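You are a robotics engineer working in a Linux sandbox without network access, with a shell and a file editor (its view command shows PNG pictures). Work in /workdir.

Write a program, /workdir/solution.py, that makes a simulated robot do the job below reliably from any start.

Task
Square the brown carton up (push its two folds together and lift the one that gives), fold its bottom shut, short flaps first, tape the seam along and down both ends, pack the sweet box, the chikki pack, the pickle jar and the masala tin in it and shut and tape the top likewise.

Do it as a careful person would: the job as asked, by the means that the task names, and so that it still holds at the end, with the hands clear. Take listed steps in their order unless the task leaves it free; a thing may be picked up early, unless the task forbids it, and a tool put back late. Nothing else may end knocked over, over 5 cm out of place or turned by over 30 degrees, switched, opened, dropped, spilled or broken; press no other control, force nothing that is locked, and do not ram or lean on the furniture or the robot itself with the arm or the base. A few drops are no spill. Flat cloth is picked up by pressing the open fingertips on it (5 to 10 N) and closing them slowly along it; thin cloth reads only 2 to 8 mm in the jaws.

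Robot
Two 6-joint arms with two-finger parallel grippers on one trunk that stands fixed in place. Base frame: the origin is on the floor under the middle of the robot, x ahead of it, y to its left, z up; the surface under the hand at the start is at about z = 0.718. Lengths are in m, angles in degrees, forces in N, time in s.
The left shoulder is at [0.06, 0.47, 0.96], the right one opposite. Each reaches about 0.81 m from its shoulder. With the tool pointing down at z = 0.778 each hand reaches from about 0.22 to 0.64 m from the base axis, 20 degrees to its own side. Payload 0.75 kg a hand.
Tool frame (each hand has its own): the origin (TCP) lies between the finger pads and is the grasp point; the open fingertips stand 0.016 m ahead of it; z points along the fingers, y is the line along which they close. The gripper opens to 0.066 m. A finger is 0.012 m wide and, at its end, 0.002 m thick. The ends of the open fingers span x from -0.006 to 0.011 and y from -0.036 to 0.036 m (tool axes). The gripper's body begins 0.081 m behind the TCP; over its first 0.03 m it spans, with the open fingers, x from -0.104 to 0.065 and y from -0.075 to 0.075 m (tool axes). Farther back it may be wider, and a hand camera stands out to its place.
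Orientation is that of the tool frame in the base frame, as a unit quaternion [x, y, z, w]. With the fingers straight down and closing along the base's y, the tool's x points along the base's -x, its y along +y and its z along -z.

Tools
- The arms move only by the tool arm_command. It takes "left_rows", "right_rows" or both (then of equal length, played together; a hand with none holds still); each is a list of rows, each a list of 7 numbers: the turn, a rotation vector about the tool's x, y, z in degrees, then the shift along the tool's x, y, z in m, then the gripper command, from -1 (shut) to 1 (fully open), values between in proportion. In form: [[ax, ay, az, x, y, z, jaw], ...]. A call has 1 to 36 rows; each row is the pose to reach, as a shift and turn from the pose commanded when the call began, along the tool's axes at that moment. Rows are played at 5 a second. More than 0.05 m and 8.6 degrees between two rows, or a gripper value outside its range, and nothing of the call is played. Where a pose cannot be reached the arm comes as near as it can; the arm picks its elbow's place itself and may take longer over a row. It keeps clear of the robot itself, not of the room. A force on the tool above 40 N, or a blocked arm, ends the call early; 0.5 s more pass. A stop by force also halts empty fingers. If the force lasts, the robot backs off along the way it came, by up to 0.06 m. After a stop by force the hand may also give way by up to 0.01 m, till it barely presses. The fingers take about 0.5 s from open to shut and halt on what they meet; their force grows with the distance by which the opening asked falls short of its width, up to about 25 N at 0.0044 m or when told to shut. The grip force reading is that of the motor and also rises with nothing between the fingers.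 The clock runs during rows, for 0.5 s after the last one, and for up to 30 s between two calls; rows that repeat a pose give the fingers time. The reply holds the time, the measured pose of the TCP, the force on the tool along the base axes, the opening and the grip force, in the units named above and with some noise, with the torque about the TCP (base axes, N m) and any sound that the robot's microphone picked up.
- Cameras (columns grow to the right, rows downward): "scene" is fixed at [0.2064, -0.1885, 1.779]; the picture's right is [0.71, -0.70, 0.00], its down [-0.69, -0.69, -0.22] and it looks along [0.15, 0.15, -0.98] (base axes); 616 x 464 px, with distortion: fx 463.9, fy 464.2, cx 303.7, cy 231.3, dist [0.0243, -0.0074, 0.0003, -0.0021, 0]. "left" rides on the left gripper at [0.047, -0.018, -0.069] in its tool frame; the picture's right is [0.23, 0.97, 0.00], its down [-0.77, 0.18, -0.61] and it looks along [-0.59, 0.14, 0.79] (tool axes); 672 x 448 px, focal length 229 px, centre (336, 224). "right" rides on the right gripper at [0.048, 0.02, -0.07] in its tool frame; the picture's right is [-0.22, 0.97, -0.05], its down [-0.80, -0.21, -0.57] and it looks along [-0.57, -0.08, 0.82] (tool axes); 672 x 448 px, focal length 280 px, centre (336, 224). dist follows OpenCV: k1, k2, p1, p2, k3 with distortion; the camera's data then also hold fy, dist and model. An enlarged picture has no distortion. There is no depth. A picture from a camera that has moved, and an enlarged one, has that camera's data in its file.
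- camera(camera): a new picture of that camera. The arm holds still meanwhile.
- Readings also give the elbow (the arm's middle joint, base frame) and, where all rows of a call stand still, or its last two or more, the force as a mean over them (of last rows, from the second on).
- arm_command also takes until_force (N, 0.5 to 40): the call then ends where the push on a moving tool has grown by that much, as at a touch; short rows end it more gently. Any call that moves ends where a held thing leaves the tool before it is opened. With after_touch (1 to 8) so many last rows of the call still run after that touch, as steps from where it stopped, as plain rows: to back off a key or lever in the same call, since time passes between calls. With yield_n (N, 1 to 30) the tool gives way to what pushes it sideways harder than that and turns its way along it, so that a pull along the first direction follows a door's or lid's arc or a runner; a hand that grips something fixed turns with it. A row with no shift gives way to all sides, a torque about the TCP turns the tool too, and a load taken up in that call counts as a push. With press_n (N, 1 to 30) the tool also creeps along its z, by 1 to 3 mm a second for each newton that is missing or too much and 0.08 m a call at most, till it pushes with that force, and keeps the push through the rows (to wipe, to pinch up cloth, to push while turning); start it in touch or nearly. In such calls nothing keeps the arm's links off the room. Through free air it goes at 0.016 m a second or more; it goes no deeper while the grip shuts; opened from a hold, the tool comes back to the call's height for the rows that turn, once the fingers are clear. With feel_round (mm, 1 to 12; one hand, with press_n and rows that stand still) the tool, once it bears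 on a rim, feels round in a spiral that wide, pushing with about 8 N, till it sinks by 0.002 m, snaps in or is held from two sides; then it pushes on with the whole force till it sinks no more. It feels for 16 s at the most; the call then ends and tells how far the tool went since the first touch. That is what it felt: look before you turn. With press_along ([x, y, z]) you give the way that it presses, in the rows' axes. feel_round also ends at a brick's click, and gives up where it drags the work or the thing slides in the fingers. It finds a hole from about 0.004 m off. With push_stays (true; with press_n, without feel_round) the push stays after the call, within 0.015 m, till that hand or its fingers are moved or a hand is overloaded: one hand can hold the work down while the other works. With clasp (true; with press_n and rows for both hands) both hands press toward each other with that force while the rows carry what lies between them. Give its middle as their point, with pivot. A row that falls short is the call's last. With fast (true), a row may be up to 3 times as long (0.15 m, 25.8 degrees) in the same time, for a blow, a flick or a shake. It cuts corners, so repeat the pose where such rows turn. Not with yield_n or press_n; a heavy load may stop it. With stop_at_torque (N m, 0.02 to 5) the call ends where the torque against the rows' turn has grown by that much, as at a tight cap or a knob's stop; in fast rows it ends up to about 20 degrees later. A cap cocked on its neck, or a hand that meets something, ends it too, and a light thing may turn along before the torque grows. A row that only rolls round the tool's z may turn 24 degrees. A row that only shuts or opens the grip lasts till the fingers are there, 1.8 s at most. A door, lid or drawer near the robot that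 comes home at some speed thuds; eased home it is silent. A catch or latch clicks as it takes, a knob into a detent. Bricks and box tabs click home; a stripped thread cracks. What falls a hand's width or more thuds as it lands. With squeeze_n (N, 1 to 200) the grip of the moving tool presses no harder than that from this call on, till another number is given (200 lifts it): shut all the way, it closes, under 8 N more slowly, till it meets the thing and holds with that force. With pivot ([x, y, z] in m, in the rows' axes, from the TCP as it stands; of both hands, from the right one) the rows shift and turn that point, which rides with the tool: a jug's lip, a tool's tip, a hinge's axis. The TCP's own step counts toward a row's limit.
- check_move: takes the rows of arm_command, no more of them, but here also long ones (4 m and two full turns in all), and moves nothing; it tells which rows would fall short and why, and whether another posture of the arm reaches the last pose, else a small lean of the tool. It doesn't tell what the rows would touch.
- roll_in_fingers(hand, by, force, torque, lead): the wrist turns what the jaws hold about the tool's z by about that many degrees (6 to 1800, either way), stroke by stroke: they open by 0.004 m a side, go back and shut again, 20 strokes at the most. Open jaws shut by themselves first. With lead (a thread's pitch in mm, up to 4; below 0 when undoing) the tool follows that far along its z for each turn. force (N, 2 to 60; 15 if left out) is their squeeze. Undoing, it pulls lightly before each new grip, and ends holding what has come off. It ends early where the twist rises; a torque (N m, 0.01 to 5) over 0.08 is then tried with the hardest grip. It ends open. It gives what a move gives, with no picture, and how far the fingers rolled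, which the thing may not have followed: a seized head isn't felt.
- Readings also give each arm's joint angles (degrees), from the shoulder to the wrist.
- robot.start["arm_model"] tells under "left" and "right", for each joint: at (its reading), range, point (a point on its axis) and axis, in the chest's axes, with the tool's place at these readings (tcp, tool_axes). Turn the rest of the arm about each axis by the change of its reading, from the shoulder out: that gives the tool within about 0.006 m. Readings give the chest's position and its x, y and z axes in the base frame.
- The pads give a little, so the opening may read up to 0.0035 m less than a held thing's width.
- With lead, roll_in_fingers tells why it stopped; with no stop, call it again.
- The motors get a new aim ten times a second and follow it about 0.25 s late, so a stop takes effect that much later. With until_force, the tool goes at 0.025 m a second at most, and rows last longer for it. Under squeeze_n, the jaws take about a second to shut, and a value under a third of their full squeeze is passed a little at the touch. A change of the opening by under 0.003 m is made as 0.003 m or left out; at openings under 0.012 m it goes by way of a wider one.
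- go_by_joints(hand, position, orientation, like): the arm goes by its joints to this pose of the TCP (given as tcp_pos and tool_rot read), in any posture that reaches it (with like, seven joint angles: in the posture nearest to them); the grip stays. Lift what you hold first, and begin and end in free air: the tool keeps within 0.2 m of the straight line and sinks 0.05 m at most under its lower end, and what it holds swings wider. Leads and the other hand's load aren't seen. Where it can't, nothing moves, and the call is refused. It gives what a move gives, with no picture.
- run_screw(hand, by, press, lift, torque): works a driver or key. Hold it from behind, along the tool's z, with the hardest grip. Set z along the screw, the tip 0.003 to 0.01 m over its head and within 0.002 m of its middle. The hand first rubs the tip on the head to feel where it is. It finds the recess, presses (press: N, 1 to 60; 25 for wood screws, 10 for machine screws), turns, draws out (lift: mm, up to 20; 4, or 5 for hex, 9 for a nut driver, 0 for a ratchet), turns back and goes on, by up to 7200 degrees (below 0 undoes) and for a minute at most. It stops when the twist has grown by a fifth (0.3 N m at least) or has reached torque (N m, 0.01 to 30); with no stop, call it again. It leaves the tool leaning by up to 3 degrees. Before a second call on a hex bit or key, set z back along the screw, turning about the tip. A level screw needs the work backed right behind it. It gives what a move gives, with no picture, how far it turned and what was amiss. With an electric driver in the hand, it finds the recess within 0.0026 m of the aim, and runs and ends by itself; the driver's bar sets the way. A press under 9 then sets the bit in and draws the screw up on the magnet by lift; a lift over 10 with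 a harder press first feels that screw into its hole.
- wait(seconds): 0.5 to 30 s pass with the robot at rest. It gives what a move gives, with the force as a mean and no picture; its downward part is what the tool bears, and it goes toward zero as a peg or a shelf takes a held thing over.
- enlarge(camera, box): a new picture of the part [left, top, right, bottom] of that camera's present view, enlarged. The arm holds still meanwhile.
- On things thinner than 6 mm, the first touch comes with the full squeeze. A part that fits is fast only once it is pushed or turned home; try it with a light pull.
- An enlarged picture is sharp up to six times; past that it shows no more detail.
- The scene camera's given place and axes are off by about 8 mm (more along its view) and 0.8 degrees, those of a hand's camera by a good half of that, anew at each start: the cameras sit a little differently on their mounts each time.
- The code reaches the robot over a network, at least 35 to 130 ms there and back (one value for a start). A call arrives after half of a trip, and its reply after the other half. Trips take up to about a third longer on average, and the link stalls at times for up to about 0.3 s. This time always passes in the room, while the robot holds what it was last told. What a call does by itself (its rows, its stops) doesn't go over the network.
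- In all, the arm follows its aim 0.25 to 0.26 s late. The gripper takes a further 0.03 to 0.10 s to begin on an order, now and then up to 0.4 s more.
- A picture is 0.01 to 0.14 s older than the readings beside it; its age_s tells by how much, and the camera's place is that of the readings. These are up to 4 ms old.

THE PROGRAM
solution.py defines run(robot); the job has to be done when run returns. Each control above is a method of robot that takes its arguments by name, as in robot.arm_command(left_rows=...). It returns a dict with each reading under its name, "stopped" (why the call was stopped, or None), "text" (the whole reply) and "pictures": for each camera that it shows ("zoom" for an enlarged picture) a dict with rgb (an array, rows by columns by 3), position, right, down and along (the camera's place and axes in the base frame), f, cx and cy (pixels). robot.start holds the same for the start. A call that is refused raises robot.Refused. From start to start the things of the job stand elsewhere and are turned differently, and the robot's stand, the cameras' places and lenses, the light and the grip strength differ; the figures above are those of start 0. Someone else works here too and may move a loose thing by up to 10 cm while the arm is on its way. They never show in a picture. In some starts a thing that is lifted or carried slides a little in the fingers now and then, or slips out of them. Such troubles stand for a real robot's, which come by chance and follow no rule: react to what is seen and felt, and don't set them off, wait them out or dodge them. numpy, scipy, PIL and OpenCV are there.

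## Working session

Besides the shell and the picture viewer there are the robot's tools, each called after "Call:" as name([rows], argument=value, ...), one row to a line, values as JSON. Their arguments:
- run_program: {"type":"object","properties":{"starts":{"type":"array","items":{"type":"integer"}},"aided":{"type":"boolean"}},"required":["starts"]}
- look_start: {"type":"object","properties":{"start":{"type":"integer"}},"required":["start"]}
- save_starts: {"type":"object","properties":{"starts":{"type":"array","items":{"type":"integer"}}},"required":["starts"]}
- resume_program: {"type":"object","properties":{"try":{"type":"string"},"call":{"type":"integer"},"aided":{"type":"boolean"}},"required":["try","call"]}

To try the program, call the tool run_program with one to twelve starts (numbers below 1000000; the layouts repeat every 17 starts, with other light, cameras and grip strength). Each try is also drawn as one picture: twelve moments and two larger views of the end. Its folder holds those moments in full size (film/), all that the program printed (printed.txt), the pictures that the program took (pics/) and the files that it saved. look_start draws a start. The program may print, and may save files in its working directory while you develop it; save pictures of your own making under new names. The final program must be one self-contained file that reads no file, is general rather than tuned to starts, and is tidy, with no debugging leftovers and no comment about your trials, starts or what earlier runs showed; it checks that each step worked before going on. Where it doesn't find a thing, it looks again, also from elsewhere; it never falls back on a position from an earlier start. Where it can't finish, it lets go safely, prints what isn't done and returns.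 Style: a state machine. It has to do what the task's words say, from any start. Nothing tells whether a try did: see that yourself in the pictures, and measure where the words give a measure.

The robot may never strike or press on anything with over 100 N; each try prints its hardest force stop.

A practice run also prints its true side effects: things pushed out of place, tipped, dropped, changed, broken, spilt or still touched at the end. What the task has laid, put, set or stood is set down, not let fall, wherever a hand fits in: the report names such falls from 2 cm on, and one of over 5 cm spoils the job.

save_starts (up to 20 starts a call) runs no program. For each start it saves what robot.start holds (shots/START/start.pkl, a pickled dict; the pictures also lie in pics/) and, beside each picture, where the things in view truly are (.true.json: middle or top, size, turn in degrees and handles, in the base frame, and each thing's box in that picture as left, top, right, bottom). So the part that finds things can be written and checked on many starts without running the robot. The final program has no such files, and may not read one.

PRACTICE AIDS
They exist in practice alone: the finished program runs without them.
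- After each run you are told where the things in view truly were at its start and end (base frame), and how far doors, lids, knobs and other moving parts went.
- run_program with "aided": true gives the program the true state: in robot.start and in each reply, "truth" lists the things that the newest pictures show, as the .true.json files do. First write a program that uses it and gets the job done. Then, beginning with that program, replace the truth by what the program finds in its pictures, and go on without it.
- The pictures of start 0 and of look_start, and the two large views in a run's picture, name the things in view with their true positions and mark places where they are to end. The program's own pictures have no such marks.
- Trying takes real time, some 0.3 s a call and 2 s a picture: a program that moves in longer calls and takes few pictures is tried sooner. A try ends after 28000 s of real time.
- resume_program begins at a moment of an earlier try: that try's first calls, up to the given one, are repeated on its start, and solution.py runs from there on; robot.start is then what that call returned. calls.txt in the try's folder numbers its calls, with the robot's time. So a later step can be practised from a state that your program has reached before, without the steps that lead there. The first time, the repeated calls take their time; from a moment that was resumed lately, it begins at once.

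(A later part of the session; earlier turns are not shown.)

View /workdir/tmp/m0.png

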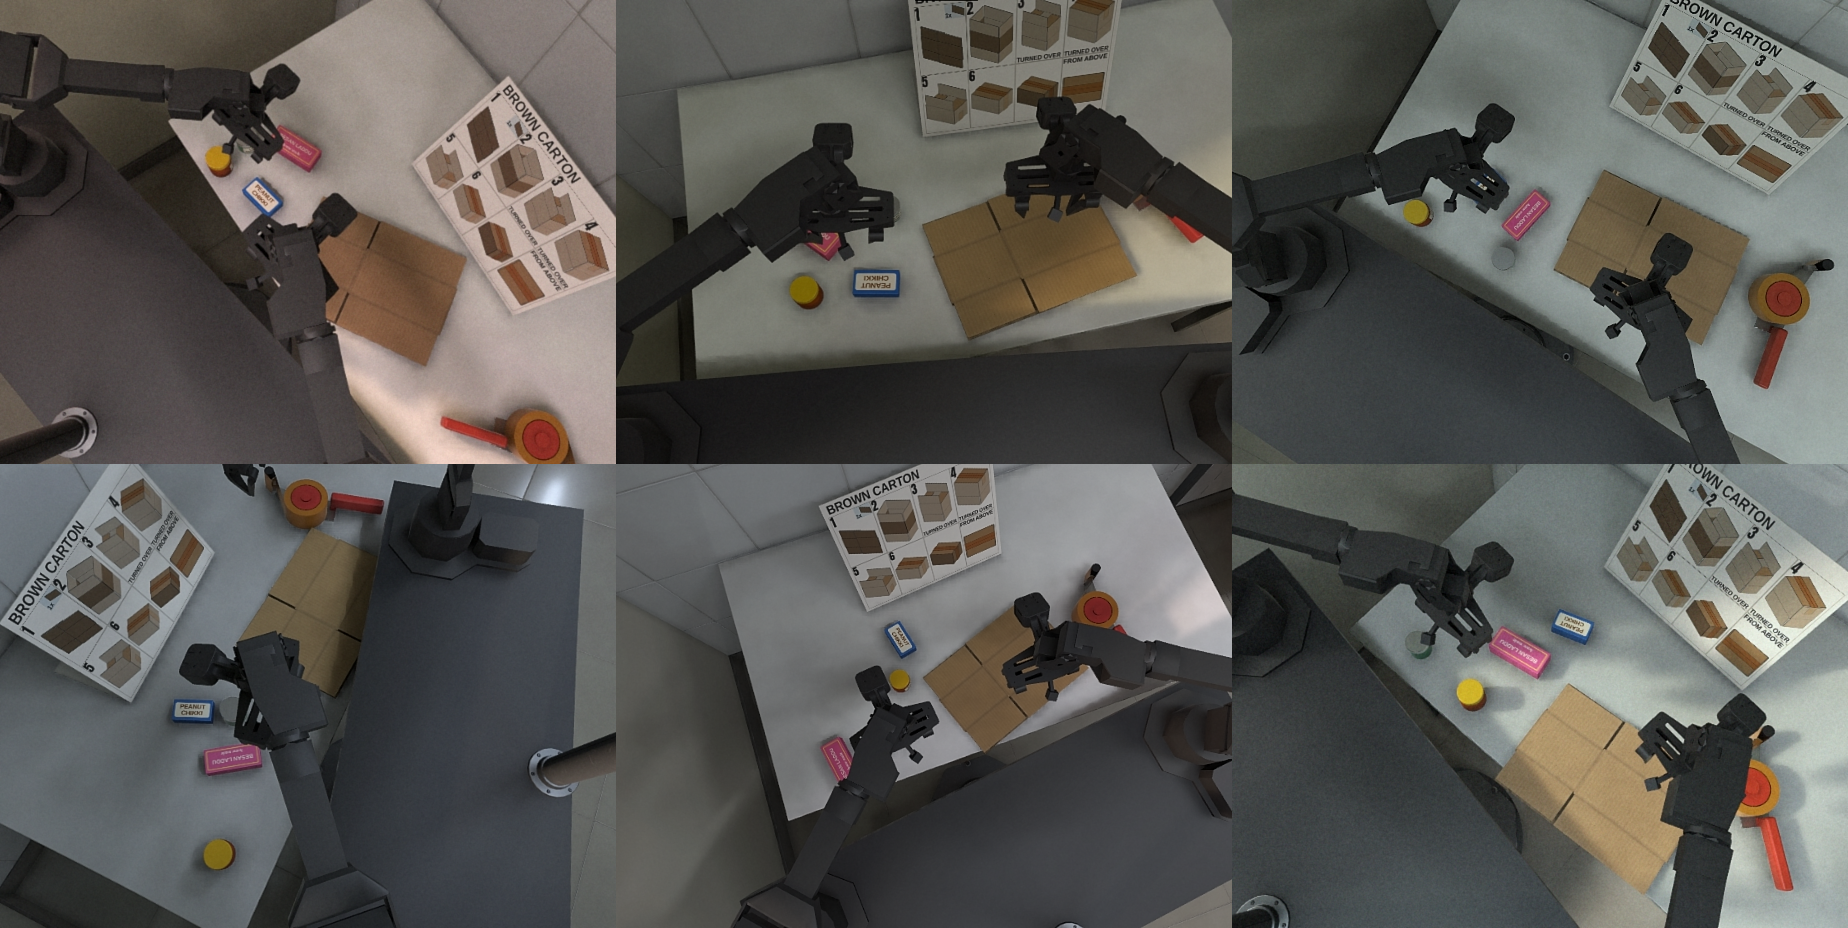

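View /workdir/tmp/m1.png

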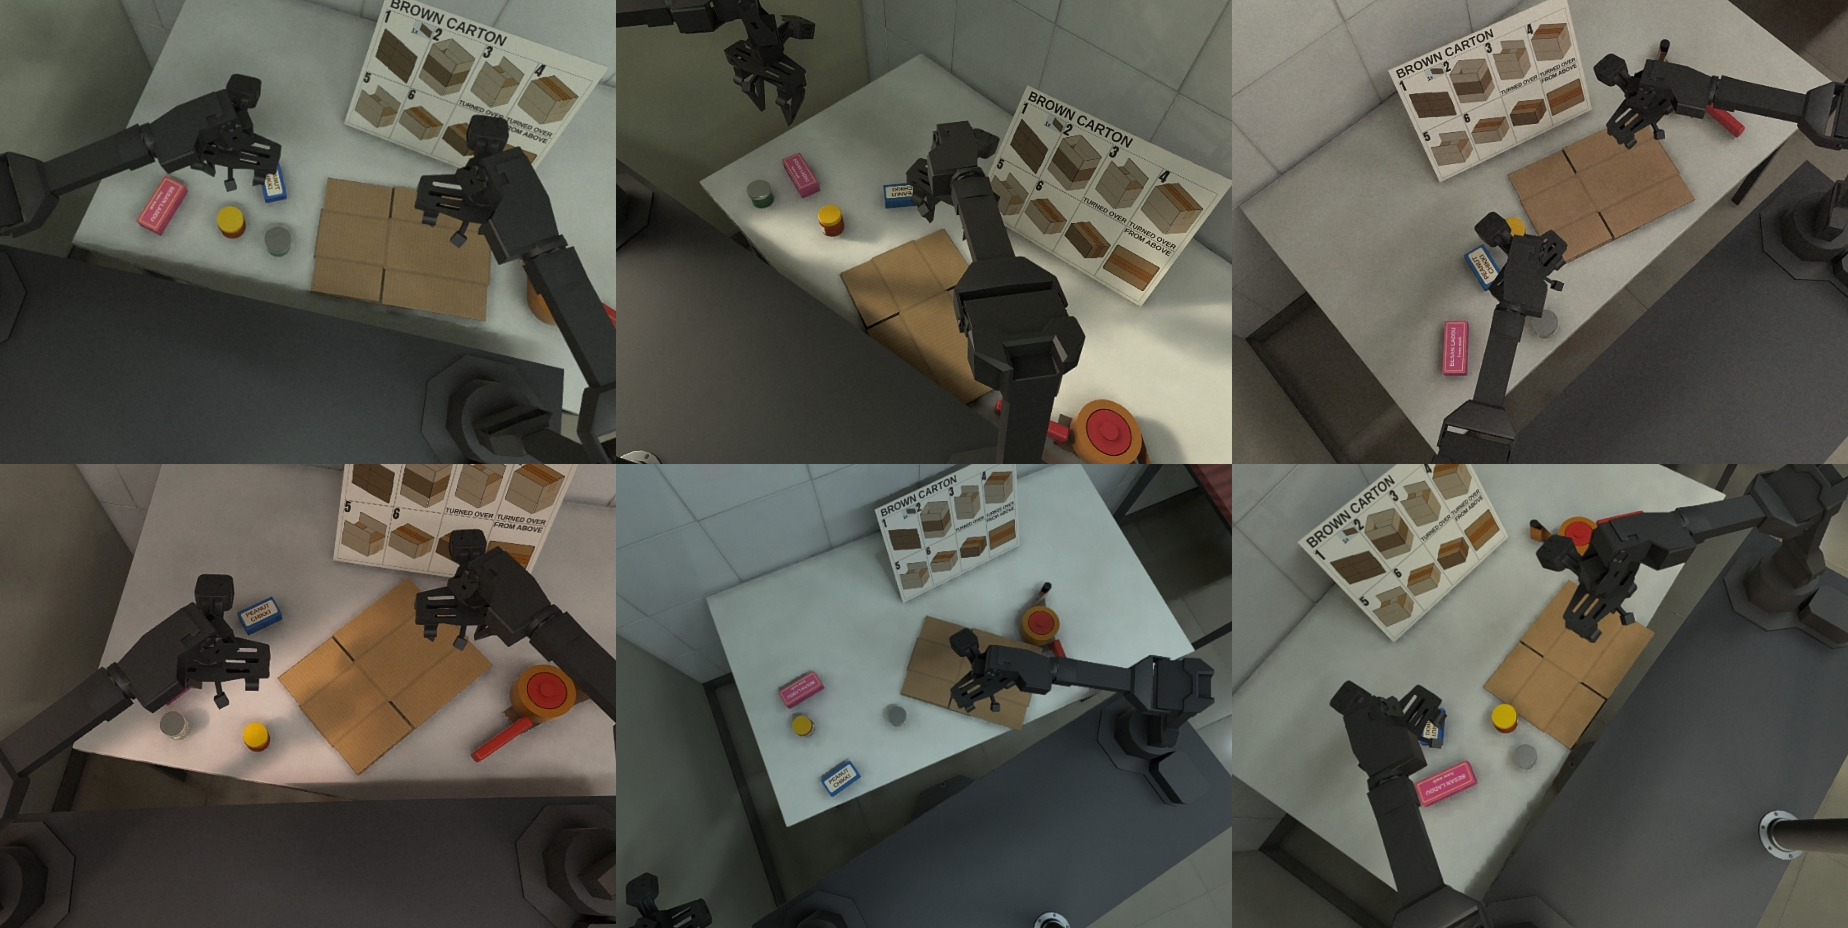

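View /workdir/tmp/m2.png

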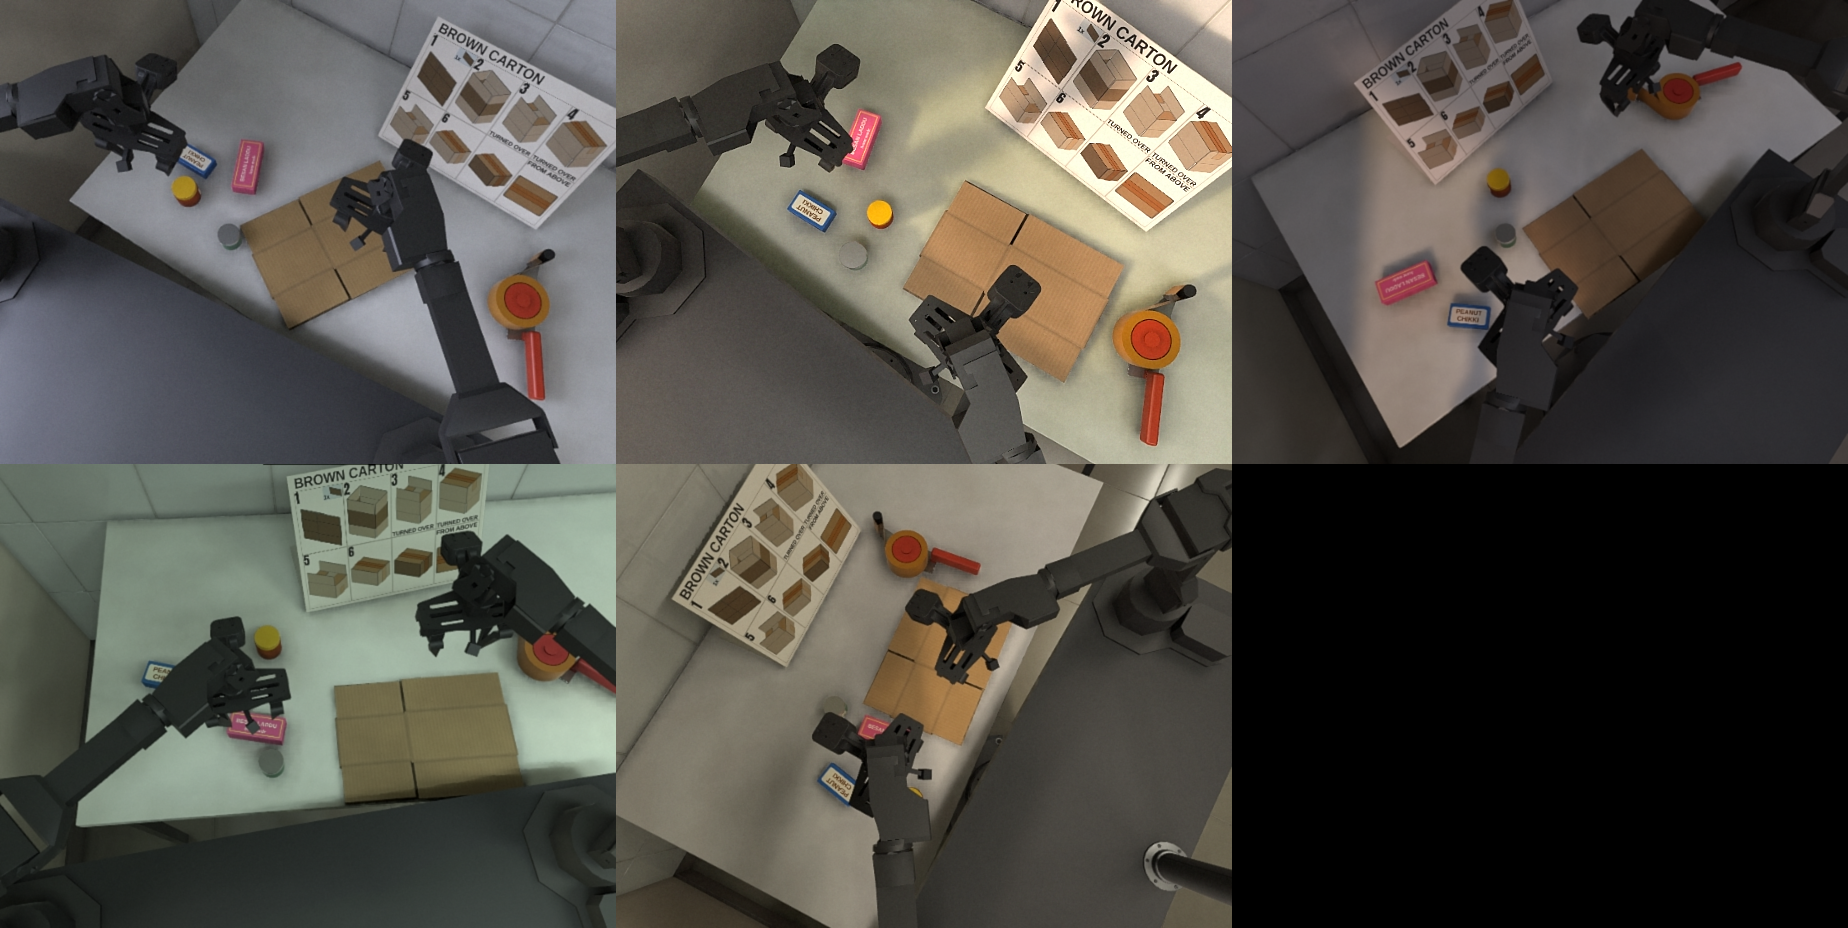

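```bash
cd /workdir; python3 -c "import mujoco; print(mujoco.__version__)"; python3 - <<'E'
import json
for s in [1,3,9]:
    for t in json.load(open(f'/workdir/shots/{s}/pics/000_scene.true.json'))['things']:
        if 'tape' in t['name'] or 'leaf' in t['name'] or s==1: print(s,t)
E
```

```text
3.10.0
1 {'name': 'brown carton', 'centre': [0.385, -0.137, 0.714], 'size': [0.22, 0.111, 0.004], 'yaw': -73.0, 'tilt': 0, 'foot_top_z': [0.713, 0.716]}
1 {'name': 'sweet box', 'centre': [0.473, 0.232, 0.731], 'size': [0.13, 0.056, 0.037], 'yaw': -130.0, 'tilt': 0, 'foot_top_z': [0.713, 0.749], 'box': [188, 231, 225, 261]}
1 {'name': 'brown carton inside', 'top': [0.337, -0.151, 0.791], 'size': [0.208, 0.138], 'yaw': -73.0}
1 {'name': 'chikki pack', 'centre': [0.352, 0.102, 0.726], 'size': [0.09, 0.05, 0.027], 'yaw': 86.0, 'tilt': 0, 'foot_top_z': [0.713, 0.74], 'box': [236, 270, 284, 297]}
1 {'name': 'pickle jar', 'centre': [0.338, 0.236, 0.741], 'size': [0.054, 0.054, 0.057], 'yaw': 166.0, 'tilt': 0, 'foot_top_z': [0.713, 0.77], 'box': [173, 276, 207, 309]}
1 {'name': 'masala tin', 'centre': [0.51, 0.071, 0.734], 'size': [0.049, 0.049, 0.043], 'yaw': -53.0, 'tilt': 0, 'foot_top_z': [0.713, 0.756], 'box': [262, 196, 285, 222]}
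1 {'name': 'brown carton left wall', 'centre': [0.374, -0.103, 0.721], 'moves': 'turns', 'axis': [-0.96, -0.29, 0.0], 'pivot': [0.396, -0.175, 0.722], 'now': 2.0, 'shut_open': [90.0, 0.0], 'box': [317, 233, 405, 304]}
1 {'name': 'brown carton back wall', 'centre': [0.428, -0.28, 0.723], 'moves': 'turns', 'axis': [-0.96, -0.29, 0.0], 'pivot': [0.461, -0.385, 0.722], 'now': 178.0, 'shut_open': [90.0, 0.0], 'box': [384, 204, 505, 279]}
1 {'name': 'brown carton front bottom flap', 'centre': [0.295, -0.164, 0.714], 'handles': [[0.256, -0.139, 0.714]], 'moves': 'turns', 'axis': [-0.29, 0.96, 0.0], 'pivot': [0.331, -0.153, 0.714], 'now': 0.0, 'shut_open': [90.0, 0.0], 'box': [339, 279, 453, 341]}
1 {'name': 'brown carton left bottom flap', 'centre': [0.288, -0.129, 0.721], 'handles': [[0.267, -0.161, 0.722]], 'moves': 'turns', 'axis': [0.29, -0.96, 0.03], 'pivot': [0.325, -0.118, 0.721], 'now': 0.0, 'shut_open': [90.0, 0.0], 'box': [337, 277, 420, 339]}
1 {'name': 'brown carton back bottom flap', 'centre': [0.339, -0.307, 0.723], 'handles': [[0.321, -0.35, 0.723]], 'moves': 'turns', 'axis': [0.29, -0.96, 0.0], 'pivot': [0.375, -0.296, 0.723], 'now': 0.0, 'shut_open': [90.0, 0.0], 'box': [408, 243, 521, 313]}
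1 {'name': 'brown carton left top flap', 'centre': [0.46, -0.077, 0.721], 'handles': [[0.489, -0.068, 0.721]], 'moves': 'turns', 'axis': [-0.29, 0.96, -0.03], 'pivot': [0.424, -0.088, 0.721], 'now': 0.0, 'shut_open': [90.0, 0.0], 'box': [307, 202, 383, 257]}
1 {'name': 'brown carton front top flap', 'centre': [0.474, -0.109, 0.714], 'handles': [[0.503, -0.1, 0.714]], 'moves': 'turns', 'axis': [0.29, -0.96, 0.0], 'pivot': [0.438, -0.12, 0.714], 'now': 0.0, 'shut_open': [90.0, 0.0], 'box': [306, 201, 385, 254]}
1 {'name': 'brown carton back top flap', 'centre': [0.518, -0.252, 0.723], 'handles': [[0.547, -0.244, 0.723]], 'moves': 'turns', 'axis': [-0.29, 0.96, 0.0], 'pivot': [0.482, -0.264, 0.723], 'now': 0.0, 'shut_open': [90.0, 0.0], 'box': [371, 184, 469, 230]}
1 {'name': 'red tape gun', 'centre': [0.523, -0.462, 0.742], 'size': [0.307, 0.125, 0.058], 'yaw': 29.0, 'tilt': 0, 'foot_top_z': [0.713, 0.771], 'handles': [[0.449, -0.522, 0.742]], 'box': [491, 114, 589, 243]}
3 {'name': 'red tape gun', 'centre': [0.34, -0.58, 0.746], 'size': [0.307, 0.125, 0.058], 'yaw': 1.0, 'tilt': 0, 'foot_top_z': [0.717, 0.775], 'handles': [[0.246, -0.599, 0.746]], 'box': [264, 2, 385, 65]}
3 {'name': 'leaflet', 'centre': [0.7, -0.212, 0.85], 'size': [0.42, 0.193, 0.265], 'yaw': -100.0, 'tilt': 0, 'foot_top_z': [0.717, 0.983], 'box': [-6, -18, 215, 239]}
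9 {'name': 'red tape gun', 'centre': [0.356, -0.467, 0.751], 'size': [0.307, 0.125, 0.058], 'yaw': -58.0, 'tilt': 0, 'foot_top_z': [0.722, 0.78], 'handles': [[0.292, -0.397, 0.751]], 'box': [470, 200, 591, 300]}
9 {'name': 'leaflet', 'centre': [0.768, -0.317, 0.854], 'size': [0.42, 0.193, 0.265], 'yaw': -102.0, 'tilt': 0, 'foot_top_z': [0.722, 0.987], 'box': [333, -19, 586, 114]}
```

```bash
cd /workdir; cat > solution.py <<'E'
def run(robot):
    r=robot.enlarge(camera='scene',box=[370,0,616,230])
    print(r['text']); print(r.keys())
    for b in ([380,10,490,120],[440,40,560,150],[510,90,616,190],[370,70,480,170],[450,130,570,230],[460,270,616,450],[490,275,590,375],[160,40,280,180]):
        r=robot.enlarge(camera='scene',box=b)
    print(r['text'])
    print({k:v for k,v in r['pictures']['zoom'].items() if k!='rgb'}, r['pictures']['zoom']['rgb'].shape)
    r=robot.arm_command(left_rows=[[0,0,0,0,0,0.01,1]])
    print(r['text']); print(r.keys()); print(r.get('truth'))
    r=robot.check_move(left_rows=[[0,0,0,0,0,0.1,1],[0,0,0,0,-0.9,0.1,1]])
    print(r)
    r=robot.wait(seconds=1)
    print(r['text']); print(r.keys()); print(r.get('truth'))
    print([a for a in dir(robot) if not a.startswith('_')])
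E
```

```text
(no output)
```

Call:
run_program(starts=[13], aided=true)

```text
start 13: the program ran to its end; ended at 3 s after 12 calls; force stops 0; side effects: none; picture: runs/003_start13/film.png
truly, at the start (base frame, m): brown carton middle [0.452, -0.009, 0.727], turned -82.0 degrees; sweet box middle [0.499, 0.338, 0.744], turned 19.0 degrees; brown carton inside top [0.403, -0.016, 0.804], turned -82.0 degrees; chikki pack middle [0.317, 0.323, 0.74], turned 97.0 degrees; pickle jar middle [0.397, 0.206, 0.752], turned -170.0 degrees; masala tin middle [0.298, 0.195, 0.749], turned -173.0 degrees; brown carton left bottom flap middle [0.358, 0.013, 0.734], turned to 0.0 degrees (shut 90.0, open 0.0); brown carton front bottom flap middle [0.359, -0.022, 0.727], turned to 0.0 degrees (shut 90.0, open 0.0); brown carton back bottom flap middle [0.38, -0.17, 0.736], turned to 0.0 degrees (shut 90.0, open 0.0); brown carton left wall middle [0.447, 0.026, 0.734], turned to 2.0 degrees (shut 90.0, open 0.0); brown carton back wall middle [0.473, -0.157, 0.736], turned to 178.0 degrees (shut 90.0, open 0.0); brown carton left top flap middle [0.536, 0.039, 0.734], turned to 0.0 degrees (shut 90.0, open 0.0); brown carton front top flap middle [0.545, 0.004, 0.727], turned to 0.0 degrees (shut 90.0, open 0.0); brown carton back top flap middle [0.566, -0.144, 0.736], turned to 0.0 degrees (shut 90.0, open 0.0)
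truly, at the end (base frame, m): brown carton middle [0.452, -0.009, 0.727], turned -82.0 degrees; sweet box middle [0.499, 0.338, 0.744], turned 19.0 degrees; brown carton inside top [0.403, -0.016, 0.804], turned -82.0 degrees; chikki pack middle [0.317, 0.323, 0.74], turned 97.0 degrees; pickle jar middle [0.397, 0.206, 0.752], turned -170.0 degrees; masala tin middle [0.298, 0.195, 0.749], turned -173.0 degrees; brown carton left bottom flap middle [0.358, 0.013, 0.734], turned to 0.0 degrees (shut 90.0, open 0.0); brown carton front bottom flap middle [0.359, -0.022, 0.727], turned to 0.0 degrees (shut 90.0, open 0.0); brown carton back bottom flap middle [0.38, -0.17, 0.736], turned to 0.0 degrees (shut 90.0, open 0.0); brown carton left wall middle [0.447, 0.026, 0.734], turned to 2.0 degrees (shut 90.0, open 0.0); brown carton back wall middle [0.473, -0.157, 0.736], turned to 178.0 degrees (shut 90.0, open 0.0); brown carton left top flap middle [0.536, 0.039, 0.734], turned to 0.0 degrees (shut 90.0, open 0.0); brown carton front top flap middle [0.545, 0.004, 0.727], turned to 0.0 degrees (shut 90.0, open 0.0); brown carton back top flap middle [0.566, -0.144, 0.736], turned to 0.0 degrees (shut 90.0, open 0.0)
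truly, parts that move: brown carton left bottom flap turns from 90 (shut) to 0 (open) degrees: 0 at the start, 0 to 0 on the way, 0 at the end; brown carton front bottom flap turns from 90 (shut) to 0 (open) degrees: 0 at the start, 0 to 0 on the way, 0 at the end; brown carton back bottom flap turns from 90 (shut) to 0 (open) degrees: 0 at the start, 0 to 0 on the way, 0 at the end; brown carton left wall turns from 90 (shut) to 0 (open) degrees: 2 at the start, 2 to 2 on the way, 2 at the end; brown carton back wall turns from 90 (shut) to 0 (open) degrees: 178 at the start, 178 to 178 on the way, 178 at the end; brown carton left top flap turns from 90 (shut) to 0 (open) degrees: 0 at the start, 0 to 0 on the way, 0 at the end; brown carton front top flap turns from 90 (shut) to 0 (open) degrees: 0 at the start, 0 to 0 on the way, 0 at the end; brown carton back top flap turns from 90 (shut) to 0 (open) degrees: 0 at the start, 0 to 0 on the way, 0 at the end
], 'yaw': -82.0, 'tilt': 0, 'foot_top_z': [0.725, 0.729]}, {'name': 'sweet box', 'centre': [0.499, 0.338, 0.744], 'size': [0.113, 0.049, 0.037], 'yaw': 19.0, 'tilt': 0, 'foot_top_z': [0.725, 0.763]}, {'name': 'brown carton inside', 'top': [0.403, -0.016, 0.804], 'size': [0.208, 0.138], 'yaw': -82.0}, {'name': 'chikki pack', 'centre': [0.317, 0.323, 0.74], 'size': [0.086, 0.048, 0.029], 'yaw': 97.0, 'tilt': 0, 'foot_top_z': [0.725, 0.755]}, {'name': 'pickle jar', 'centre': [0.397, 0.206, 0.752], 'size': [0.051, 0.051, 0.054], 'yaw': -170.0, 'tilt': 0, 'foot_top_z': [0.725, 0.779]}, {'name': 'masala tin', 'centre': [0.298, 0.195, 0.749], 'size': [0.055, 0.055, 0.048], 'yaw': -173.0, 'tilt': 0, 'foot_top_z': [0.725, 0.774]}, {'name': 'brown carton left bottom flap', 'centre': [0.358, 0.013, 0.734], 'handles': [[0.332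, -0.015, 0.734]], 'moves': 'turns', 'axis': [0.14, -0.99, 0.03], 'pivot': [0.396, 0.019, 0.734], 'now': 0.0, 'shut_open': [90.0, 0.0]}, {'name': 'brown carton front bottom flap', 'centre': [0.359, -0.022, 0.727], 'handles': [[0.325, 0.009, 0.727]], 'moves': 'turns', 'axis': [-0.14, 0.99, 0.0], 'pivot': [0.397, -0.017, 0.727], 'now': 0.0, 'shut_open': [90.0, 0.0]}, {'name': 'brown carton back bottom flap', 'centre': [0.38, -0.17, 0.736], 'handles': [[0.356, -0.21, 0.736]], 'moves': 'turns', 'axis': [0.14, -0.99, 0.0], 'pivot': [0.418, -0.165, 0.736], 'now': 0.0, 'shut_open': [90.0, 0.0]}, {'name': 'brown carton left wall', 'centre': [0.447, 0.026, 0.734], 'moves': 'turns', 'axis': [-0.99, -0.14, 0.0], 'pivot': [0.458, -0.048, 0.734], 'now': 2.0, 'shut_open': [90.0, 0.0]}, {'name': 'brown carton back wall', 'centre': [0.473, -0.157, 0.736], 'moves': 'turns', 'axis': [-0.99, -0.14, 0.0], 'pivot': [0.489, -0.266, 0.734], 'now': 178.0, 'shut_open': [90.0, 0.0]}, {'name': 'brown carton left top flap', 'centre': [0.536, 0.039, 0.734], 'handles': [[0.566, 0.043, 0.734]], 'moves': 'turns', 'axis': [-0.14, 0.99, -0.03], 'pivot': [0.498, 0.033, 0.734], 'now': 0.0, 'shut_open': [90.0, 0.0]}, {'name': 'brown carton front top flap', 'centre': [0.545, 0.004, 0.727], 'handles': [[0.575, 0.009, 0.727]], 'moves': 'turns', 'axis': [0.14, -0.99, 0.0], 'pivot': [0.507, -0.001, 0.727], 'now': 0.0, 'shut_open': [90.0, 0.0]}, {'name': 'brown carton back top flap', 'centre': [0.566, -0.144, 0.736], 'handles': [[0.596, -0.14, 0.736]], 'moves': 'turns', 'axis': [-0.14, 0.99, 0.0], 'pivot': [0.528, -0.149, 0.736], 'now': 0.0, 'shut_open': [90.0, 0.0]}]
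['Refused', 'start']
```

```bash
cd /workdir; ls -R runs/003_start13; cut -c1-700 runs/003_start13/printed.txt; cat runs/003_start13/calls.txt
```

```text
runs/003_start13:
calls.txt
film
film.png
pics
printed.txt
solution.py

runs/003_start13/film:
00_0s.png
01_0s.png
02_0s.png
03_0s.png
04_0s.png
05_0s.png
06_3s.png
07_3s.png
08_3s.png
09_3s.png
10_3s.png
11_3s.png

runs/003_start13/pics:
000_left.json
000_left.png
000_right.json
000_right.png
000_scene.json
000_scene.png
001_zoom.json
001_zoom.png
002_zoom.json
002_zoom.png
003_zoom.json
003_zoom.png
004_zoom.json
004_zoom.png
005_zoom.json
005_zoom.png
006_zoom.json
006_zoom.png
007_zoom.json
007_zoom.png
008_zoom.json
008_zoom.png
009_zoom.json
009_zoom.png
2.03 times; it has an f, cx and cy of its own
dict_keys(['stopped', 'text', '2.03 times; it has an f, cx and cy of its own', 'truth', 'pictures'])
3.32 times; it has an f, cx and cy of its own
{'position': array([0.2741, 0.0147, 1.7862]), 'right': array([ 0.6054, -0.7959,  0.    ]), 'down': array([-0.7862, -0.598 , -0.1557]), 'along': array([ 0.1239,  0.0943, -0.9878]), 'f': 1689.5, 'cx': 574.6, 'cy': 653.3, 'age_s': 0.024} (462, 616, 3)
time_s: 1.3
left_tcp_pos: [0.3932, 0.3086, 0.9996]
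left_tool_rot: [0.0, 1.0, 0.001, 0.0]
left_wrist_force: [2.7, -0.3, 6.0]
left_ft_torque: [0.16, 0.28, -0.02]
left_grip_width: 0.066
left_grasp_force: 0.0
left_joint angles: [25.9, 3.2, 0.0, 97.7, -0.1, 79.2, 25.8]
left_elbow: [0.1281, 0.4371, 1.2561]
right_tcp_pos: [0.285, -0.0506, 1.0556]
right_tool_rot: [0.0, 1.0, -0.006, -0.004]
right_wrist_force: [-3.3, -7.9, -5.0]
right_ft_torque: [0.31, -0.23, 0.02]
right_grip_width: 0.066
right_grasp_force: 0.0
right_joint angles: [61.7, 25.6, 0.0, 54.7, 0.1, 100.6, 61.7]
right_elbow: [0.1469, -0.308, 1.205]
left joints allow a turn about the tool's z of: [200.0, -150.0]
chest position: [0.0001, -0.0001, 0.9601]
chest axes: [[1.0, 0.0, 0.0], [0.0, 1.0, 0.0], [0.0, 0.0, 1.0]]
dict_keys(['stopped', 'text', 'time_s', 'left_tcp_pos', 'left_tool_rot', 'left_wrist_force', 'left_ft_torque', 'left_grip_width', 'left_grasp_force', 'left_joint angles', 'left_elbow', 'right_tcp_pos', 'right_tool_rot', 'right_wrist_force', 'right_ft_torque', 'right_grip_width', 'right_grasp_force', 'right_joint angles', 'right_elbow', "left joints allow a turn about the tool's z of", 'chest position', 'chest axes', 'truth', 'pictures'])
[{'name': 'brown carton', 'centre': [0.452, -0.009, 0.727], 'size': [0.22, 0.111, 0.004], 'yaw': -82.0, 'tilt': 0, 'foot_top_z': [0.725, 0.729]}, {'name': 'sweet box', 'centre': [0.499, 0.338, 0.744], 'size': [0.113, 0.049, 0.037], 'yaw': 19.0, 'tilt': 0, 'foot_top_z': [0.725, 0.763]}, {'name': 'brown carton inside', 'top': [0.403, -0.016, 0.804], 'size': [0.208, 0.138], 'yaw': -82.0}, {'name': 'chikki pack', 'centre': [0.317, 0.323, 0.74], 'size': [0.086, 0.048, 0.029], 'yaw': 97.0, 'tilt': 0, 'foot_top_z': [0.725, 0.755]}, {'name': 'pickle jar', 'centre': [0.397, 0.206, 0.752], 'size': [0.051, 0.051, 0.054], 'yaw': -170.0, 'tilt':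 0, 'foot_top_z': [0.725, 0.779]}, {'name': 'masala tin', 'c
{'stopped': None, 'text': 'left hand would fall short: row 2 (row 2: the arm is stretched; short by 0.574 m and 0.0 degrees; no clear posture reaches the last pose from here)', 'left hand would fall short': 'row 2 (row 2: the arm is stretched; short by 0.574 m and 0.0 degrees; no clear posture reaches the last pose from here)', 'truth': [{'name': 'brown carton', 'centre': [0.452, -0.009, 0.727], 'size': [0.22, 0.111, 0.004], 'yaw': -82.0, 'tilt': 0, 'foot_top_z': [0.725, 0.729]}, {'name': 'sweet box', 'centre': [0.499, 0.338, 0.744], 'size': [0.113, 0.049, 0.037], 'yaw': 19.0, 'tilt': 0, 'foot_top_z': [0.725, 0.763]}, {'name': 'brown carton inside', 'top': [0.403, -0.016, 0.804], 'size': [0.
time_s: 2.9
left_tcp_pos: [0.3931, 0.3088, 0.9986]
left_tool_rot: [0.0, 1.0, 0.001, -0.001]
left_wrist_force: [4.5, -2.8, 5.1]
left_mean force: [3.37, -1.62, 4.85]
left_ft_torque: [0.13, 0.3, -0.01]
left_grip_width: 0.066
left_grasp_force: 0.0
left_joint angles: [25.9, 3.2, 0.0, 98.0, -0.1, 79.0, 25.8]
left_elbow: [0.1281, 0.4371, 1.2561]
right_tcp_pos: [0.285, -0.0506, 1.0556]
right_tool_rot: [0.0, 1.0, -0.006, -0.004]
right_wrist_force: [-3.1, -7.4, -5.8]
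right_mean force: [-3.82, -7.33, -5.0]
right_ft_torque: [0.27, -0.21, -0.01]
right_grip_width: 0.066
right_grasp_force: 0.1
right_joint angles: [61.7, 25.6, 0.0, 54.7, 0.1, 100.6, 61.7]
right_elbow: [0.1469, -0.308, 1.205]
chest position: [0.0001, -0.0001, 0.9601]
chest axes: [[1.0, 0.0, 0.0], [0.0, 1.0, 0.0], [0.0, 0.0, 1.0]]
dict_keys(['stopped', 'text', 'time_s', 'left_tcp_pos', 'left_tool_rot', 'left_wrist_force', 'left_mean force', 'left_ft_torque', 'left_grip_width', 'left_grasp_force', 'left_joint angles', 'left_elbow', 'right_tcp_pos', 'right_tool_rot', 'right_wrist_force', 'right_mean force', 'right_ft_torque', 'right_grip_width', 'right_grasp_force', 'right_joint angles', 'right_elbow', 'chest position', 'chest axes', 'truth', 'pictures'])
[{'name': 'brown carton', 'centre': [0.452, -0.009, 0.727], 'size': [0.22, 0.111, 0.004], 'yaw': -82.0, 'tilt': 0, 'foot_top_z': [0.725, 0.729]}, {'name': 'sweet box', 'centre': [0.499, 0.338, 0.744], 'size': [0.113, 0.049, 0.037], 'yaw': 19.0, 'tilt': 0, 'foot_top_z': [0.725, 0.763]}, {'name': 'brown carton inside', 'top': [0.403, -0.016, 0.804], 'size': [0.208, 0.138], 'yaw': -82.0}, {'name': 'chikki pack', 'centre': [0.317, 0.323, 0.74], 'size': [0.086, 0.048, 0.029], 'yaw': 97.0, 'tilt': 0, 'foot_top_z': [0.725, 0.755]}, {'name': 'pickle jar', 'centre': [0.397, 0.206, 0.752], 'size': [0.051, 0.051, 0.054], 'yaw': -170.0, 'tilt': 0, 'foot_top_z': [0.725, 0.779]}, {'name': 'masala tin', 'c
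['Refused', 'start']
1 0.1 s enlarge
2 0.1 s enlarge
3 0.2 s enlarge
4 0.2 s enlarge
5 0.3 s enlarge
6 0.3 s enlarge
7 0.4 s enlarge
8 0.5 s enlarge
9 0.5 s enlarge
10 1.3 s arm_command
11 1.4 s check_move
12 2.9 s wait
```

```bash
cd /workdir; cat > mont.py <<'E'
#!/usr/bin/env python3
"""mont.py out cols scale files..."""
import sys
from PIL import Image, ImageDraw
out,cols,sc=sys.argv[1],int(sys.argv[2]),float(sys.argv[3]); fs=sys.argv[4:]
ims=[Image.open(f).convert('RGB') for f in fs]
ims=[i.resize((int(i.width*sc),int(i.height*sc)),Image.LANCZOS) for i in ims]
w=max(i.width for i in ims);h=max(i.height for i in ims)
rows=(len(ims)+cols-1)//cols
M=Image.new('RGB',(w*cols,h*rows))
for k,(i,f) in enumerate(zip(ims,fs)):
    ImageDraw.Draw(i).text((3,3),f.split('/')[-1],fill=(255,255,0))
    M.paste(i,((k%cols)*w,(k//cols)*h))
M.save(out)
E
chmod +x mont.py; ./mont.py tmp/a.png 3 0.9 runs/003_start13/pics/00[1-9]_zoom.png
```

```text
(no output)
```

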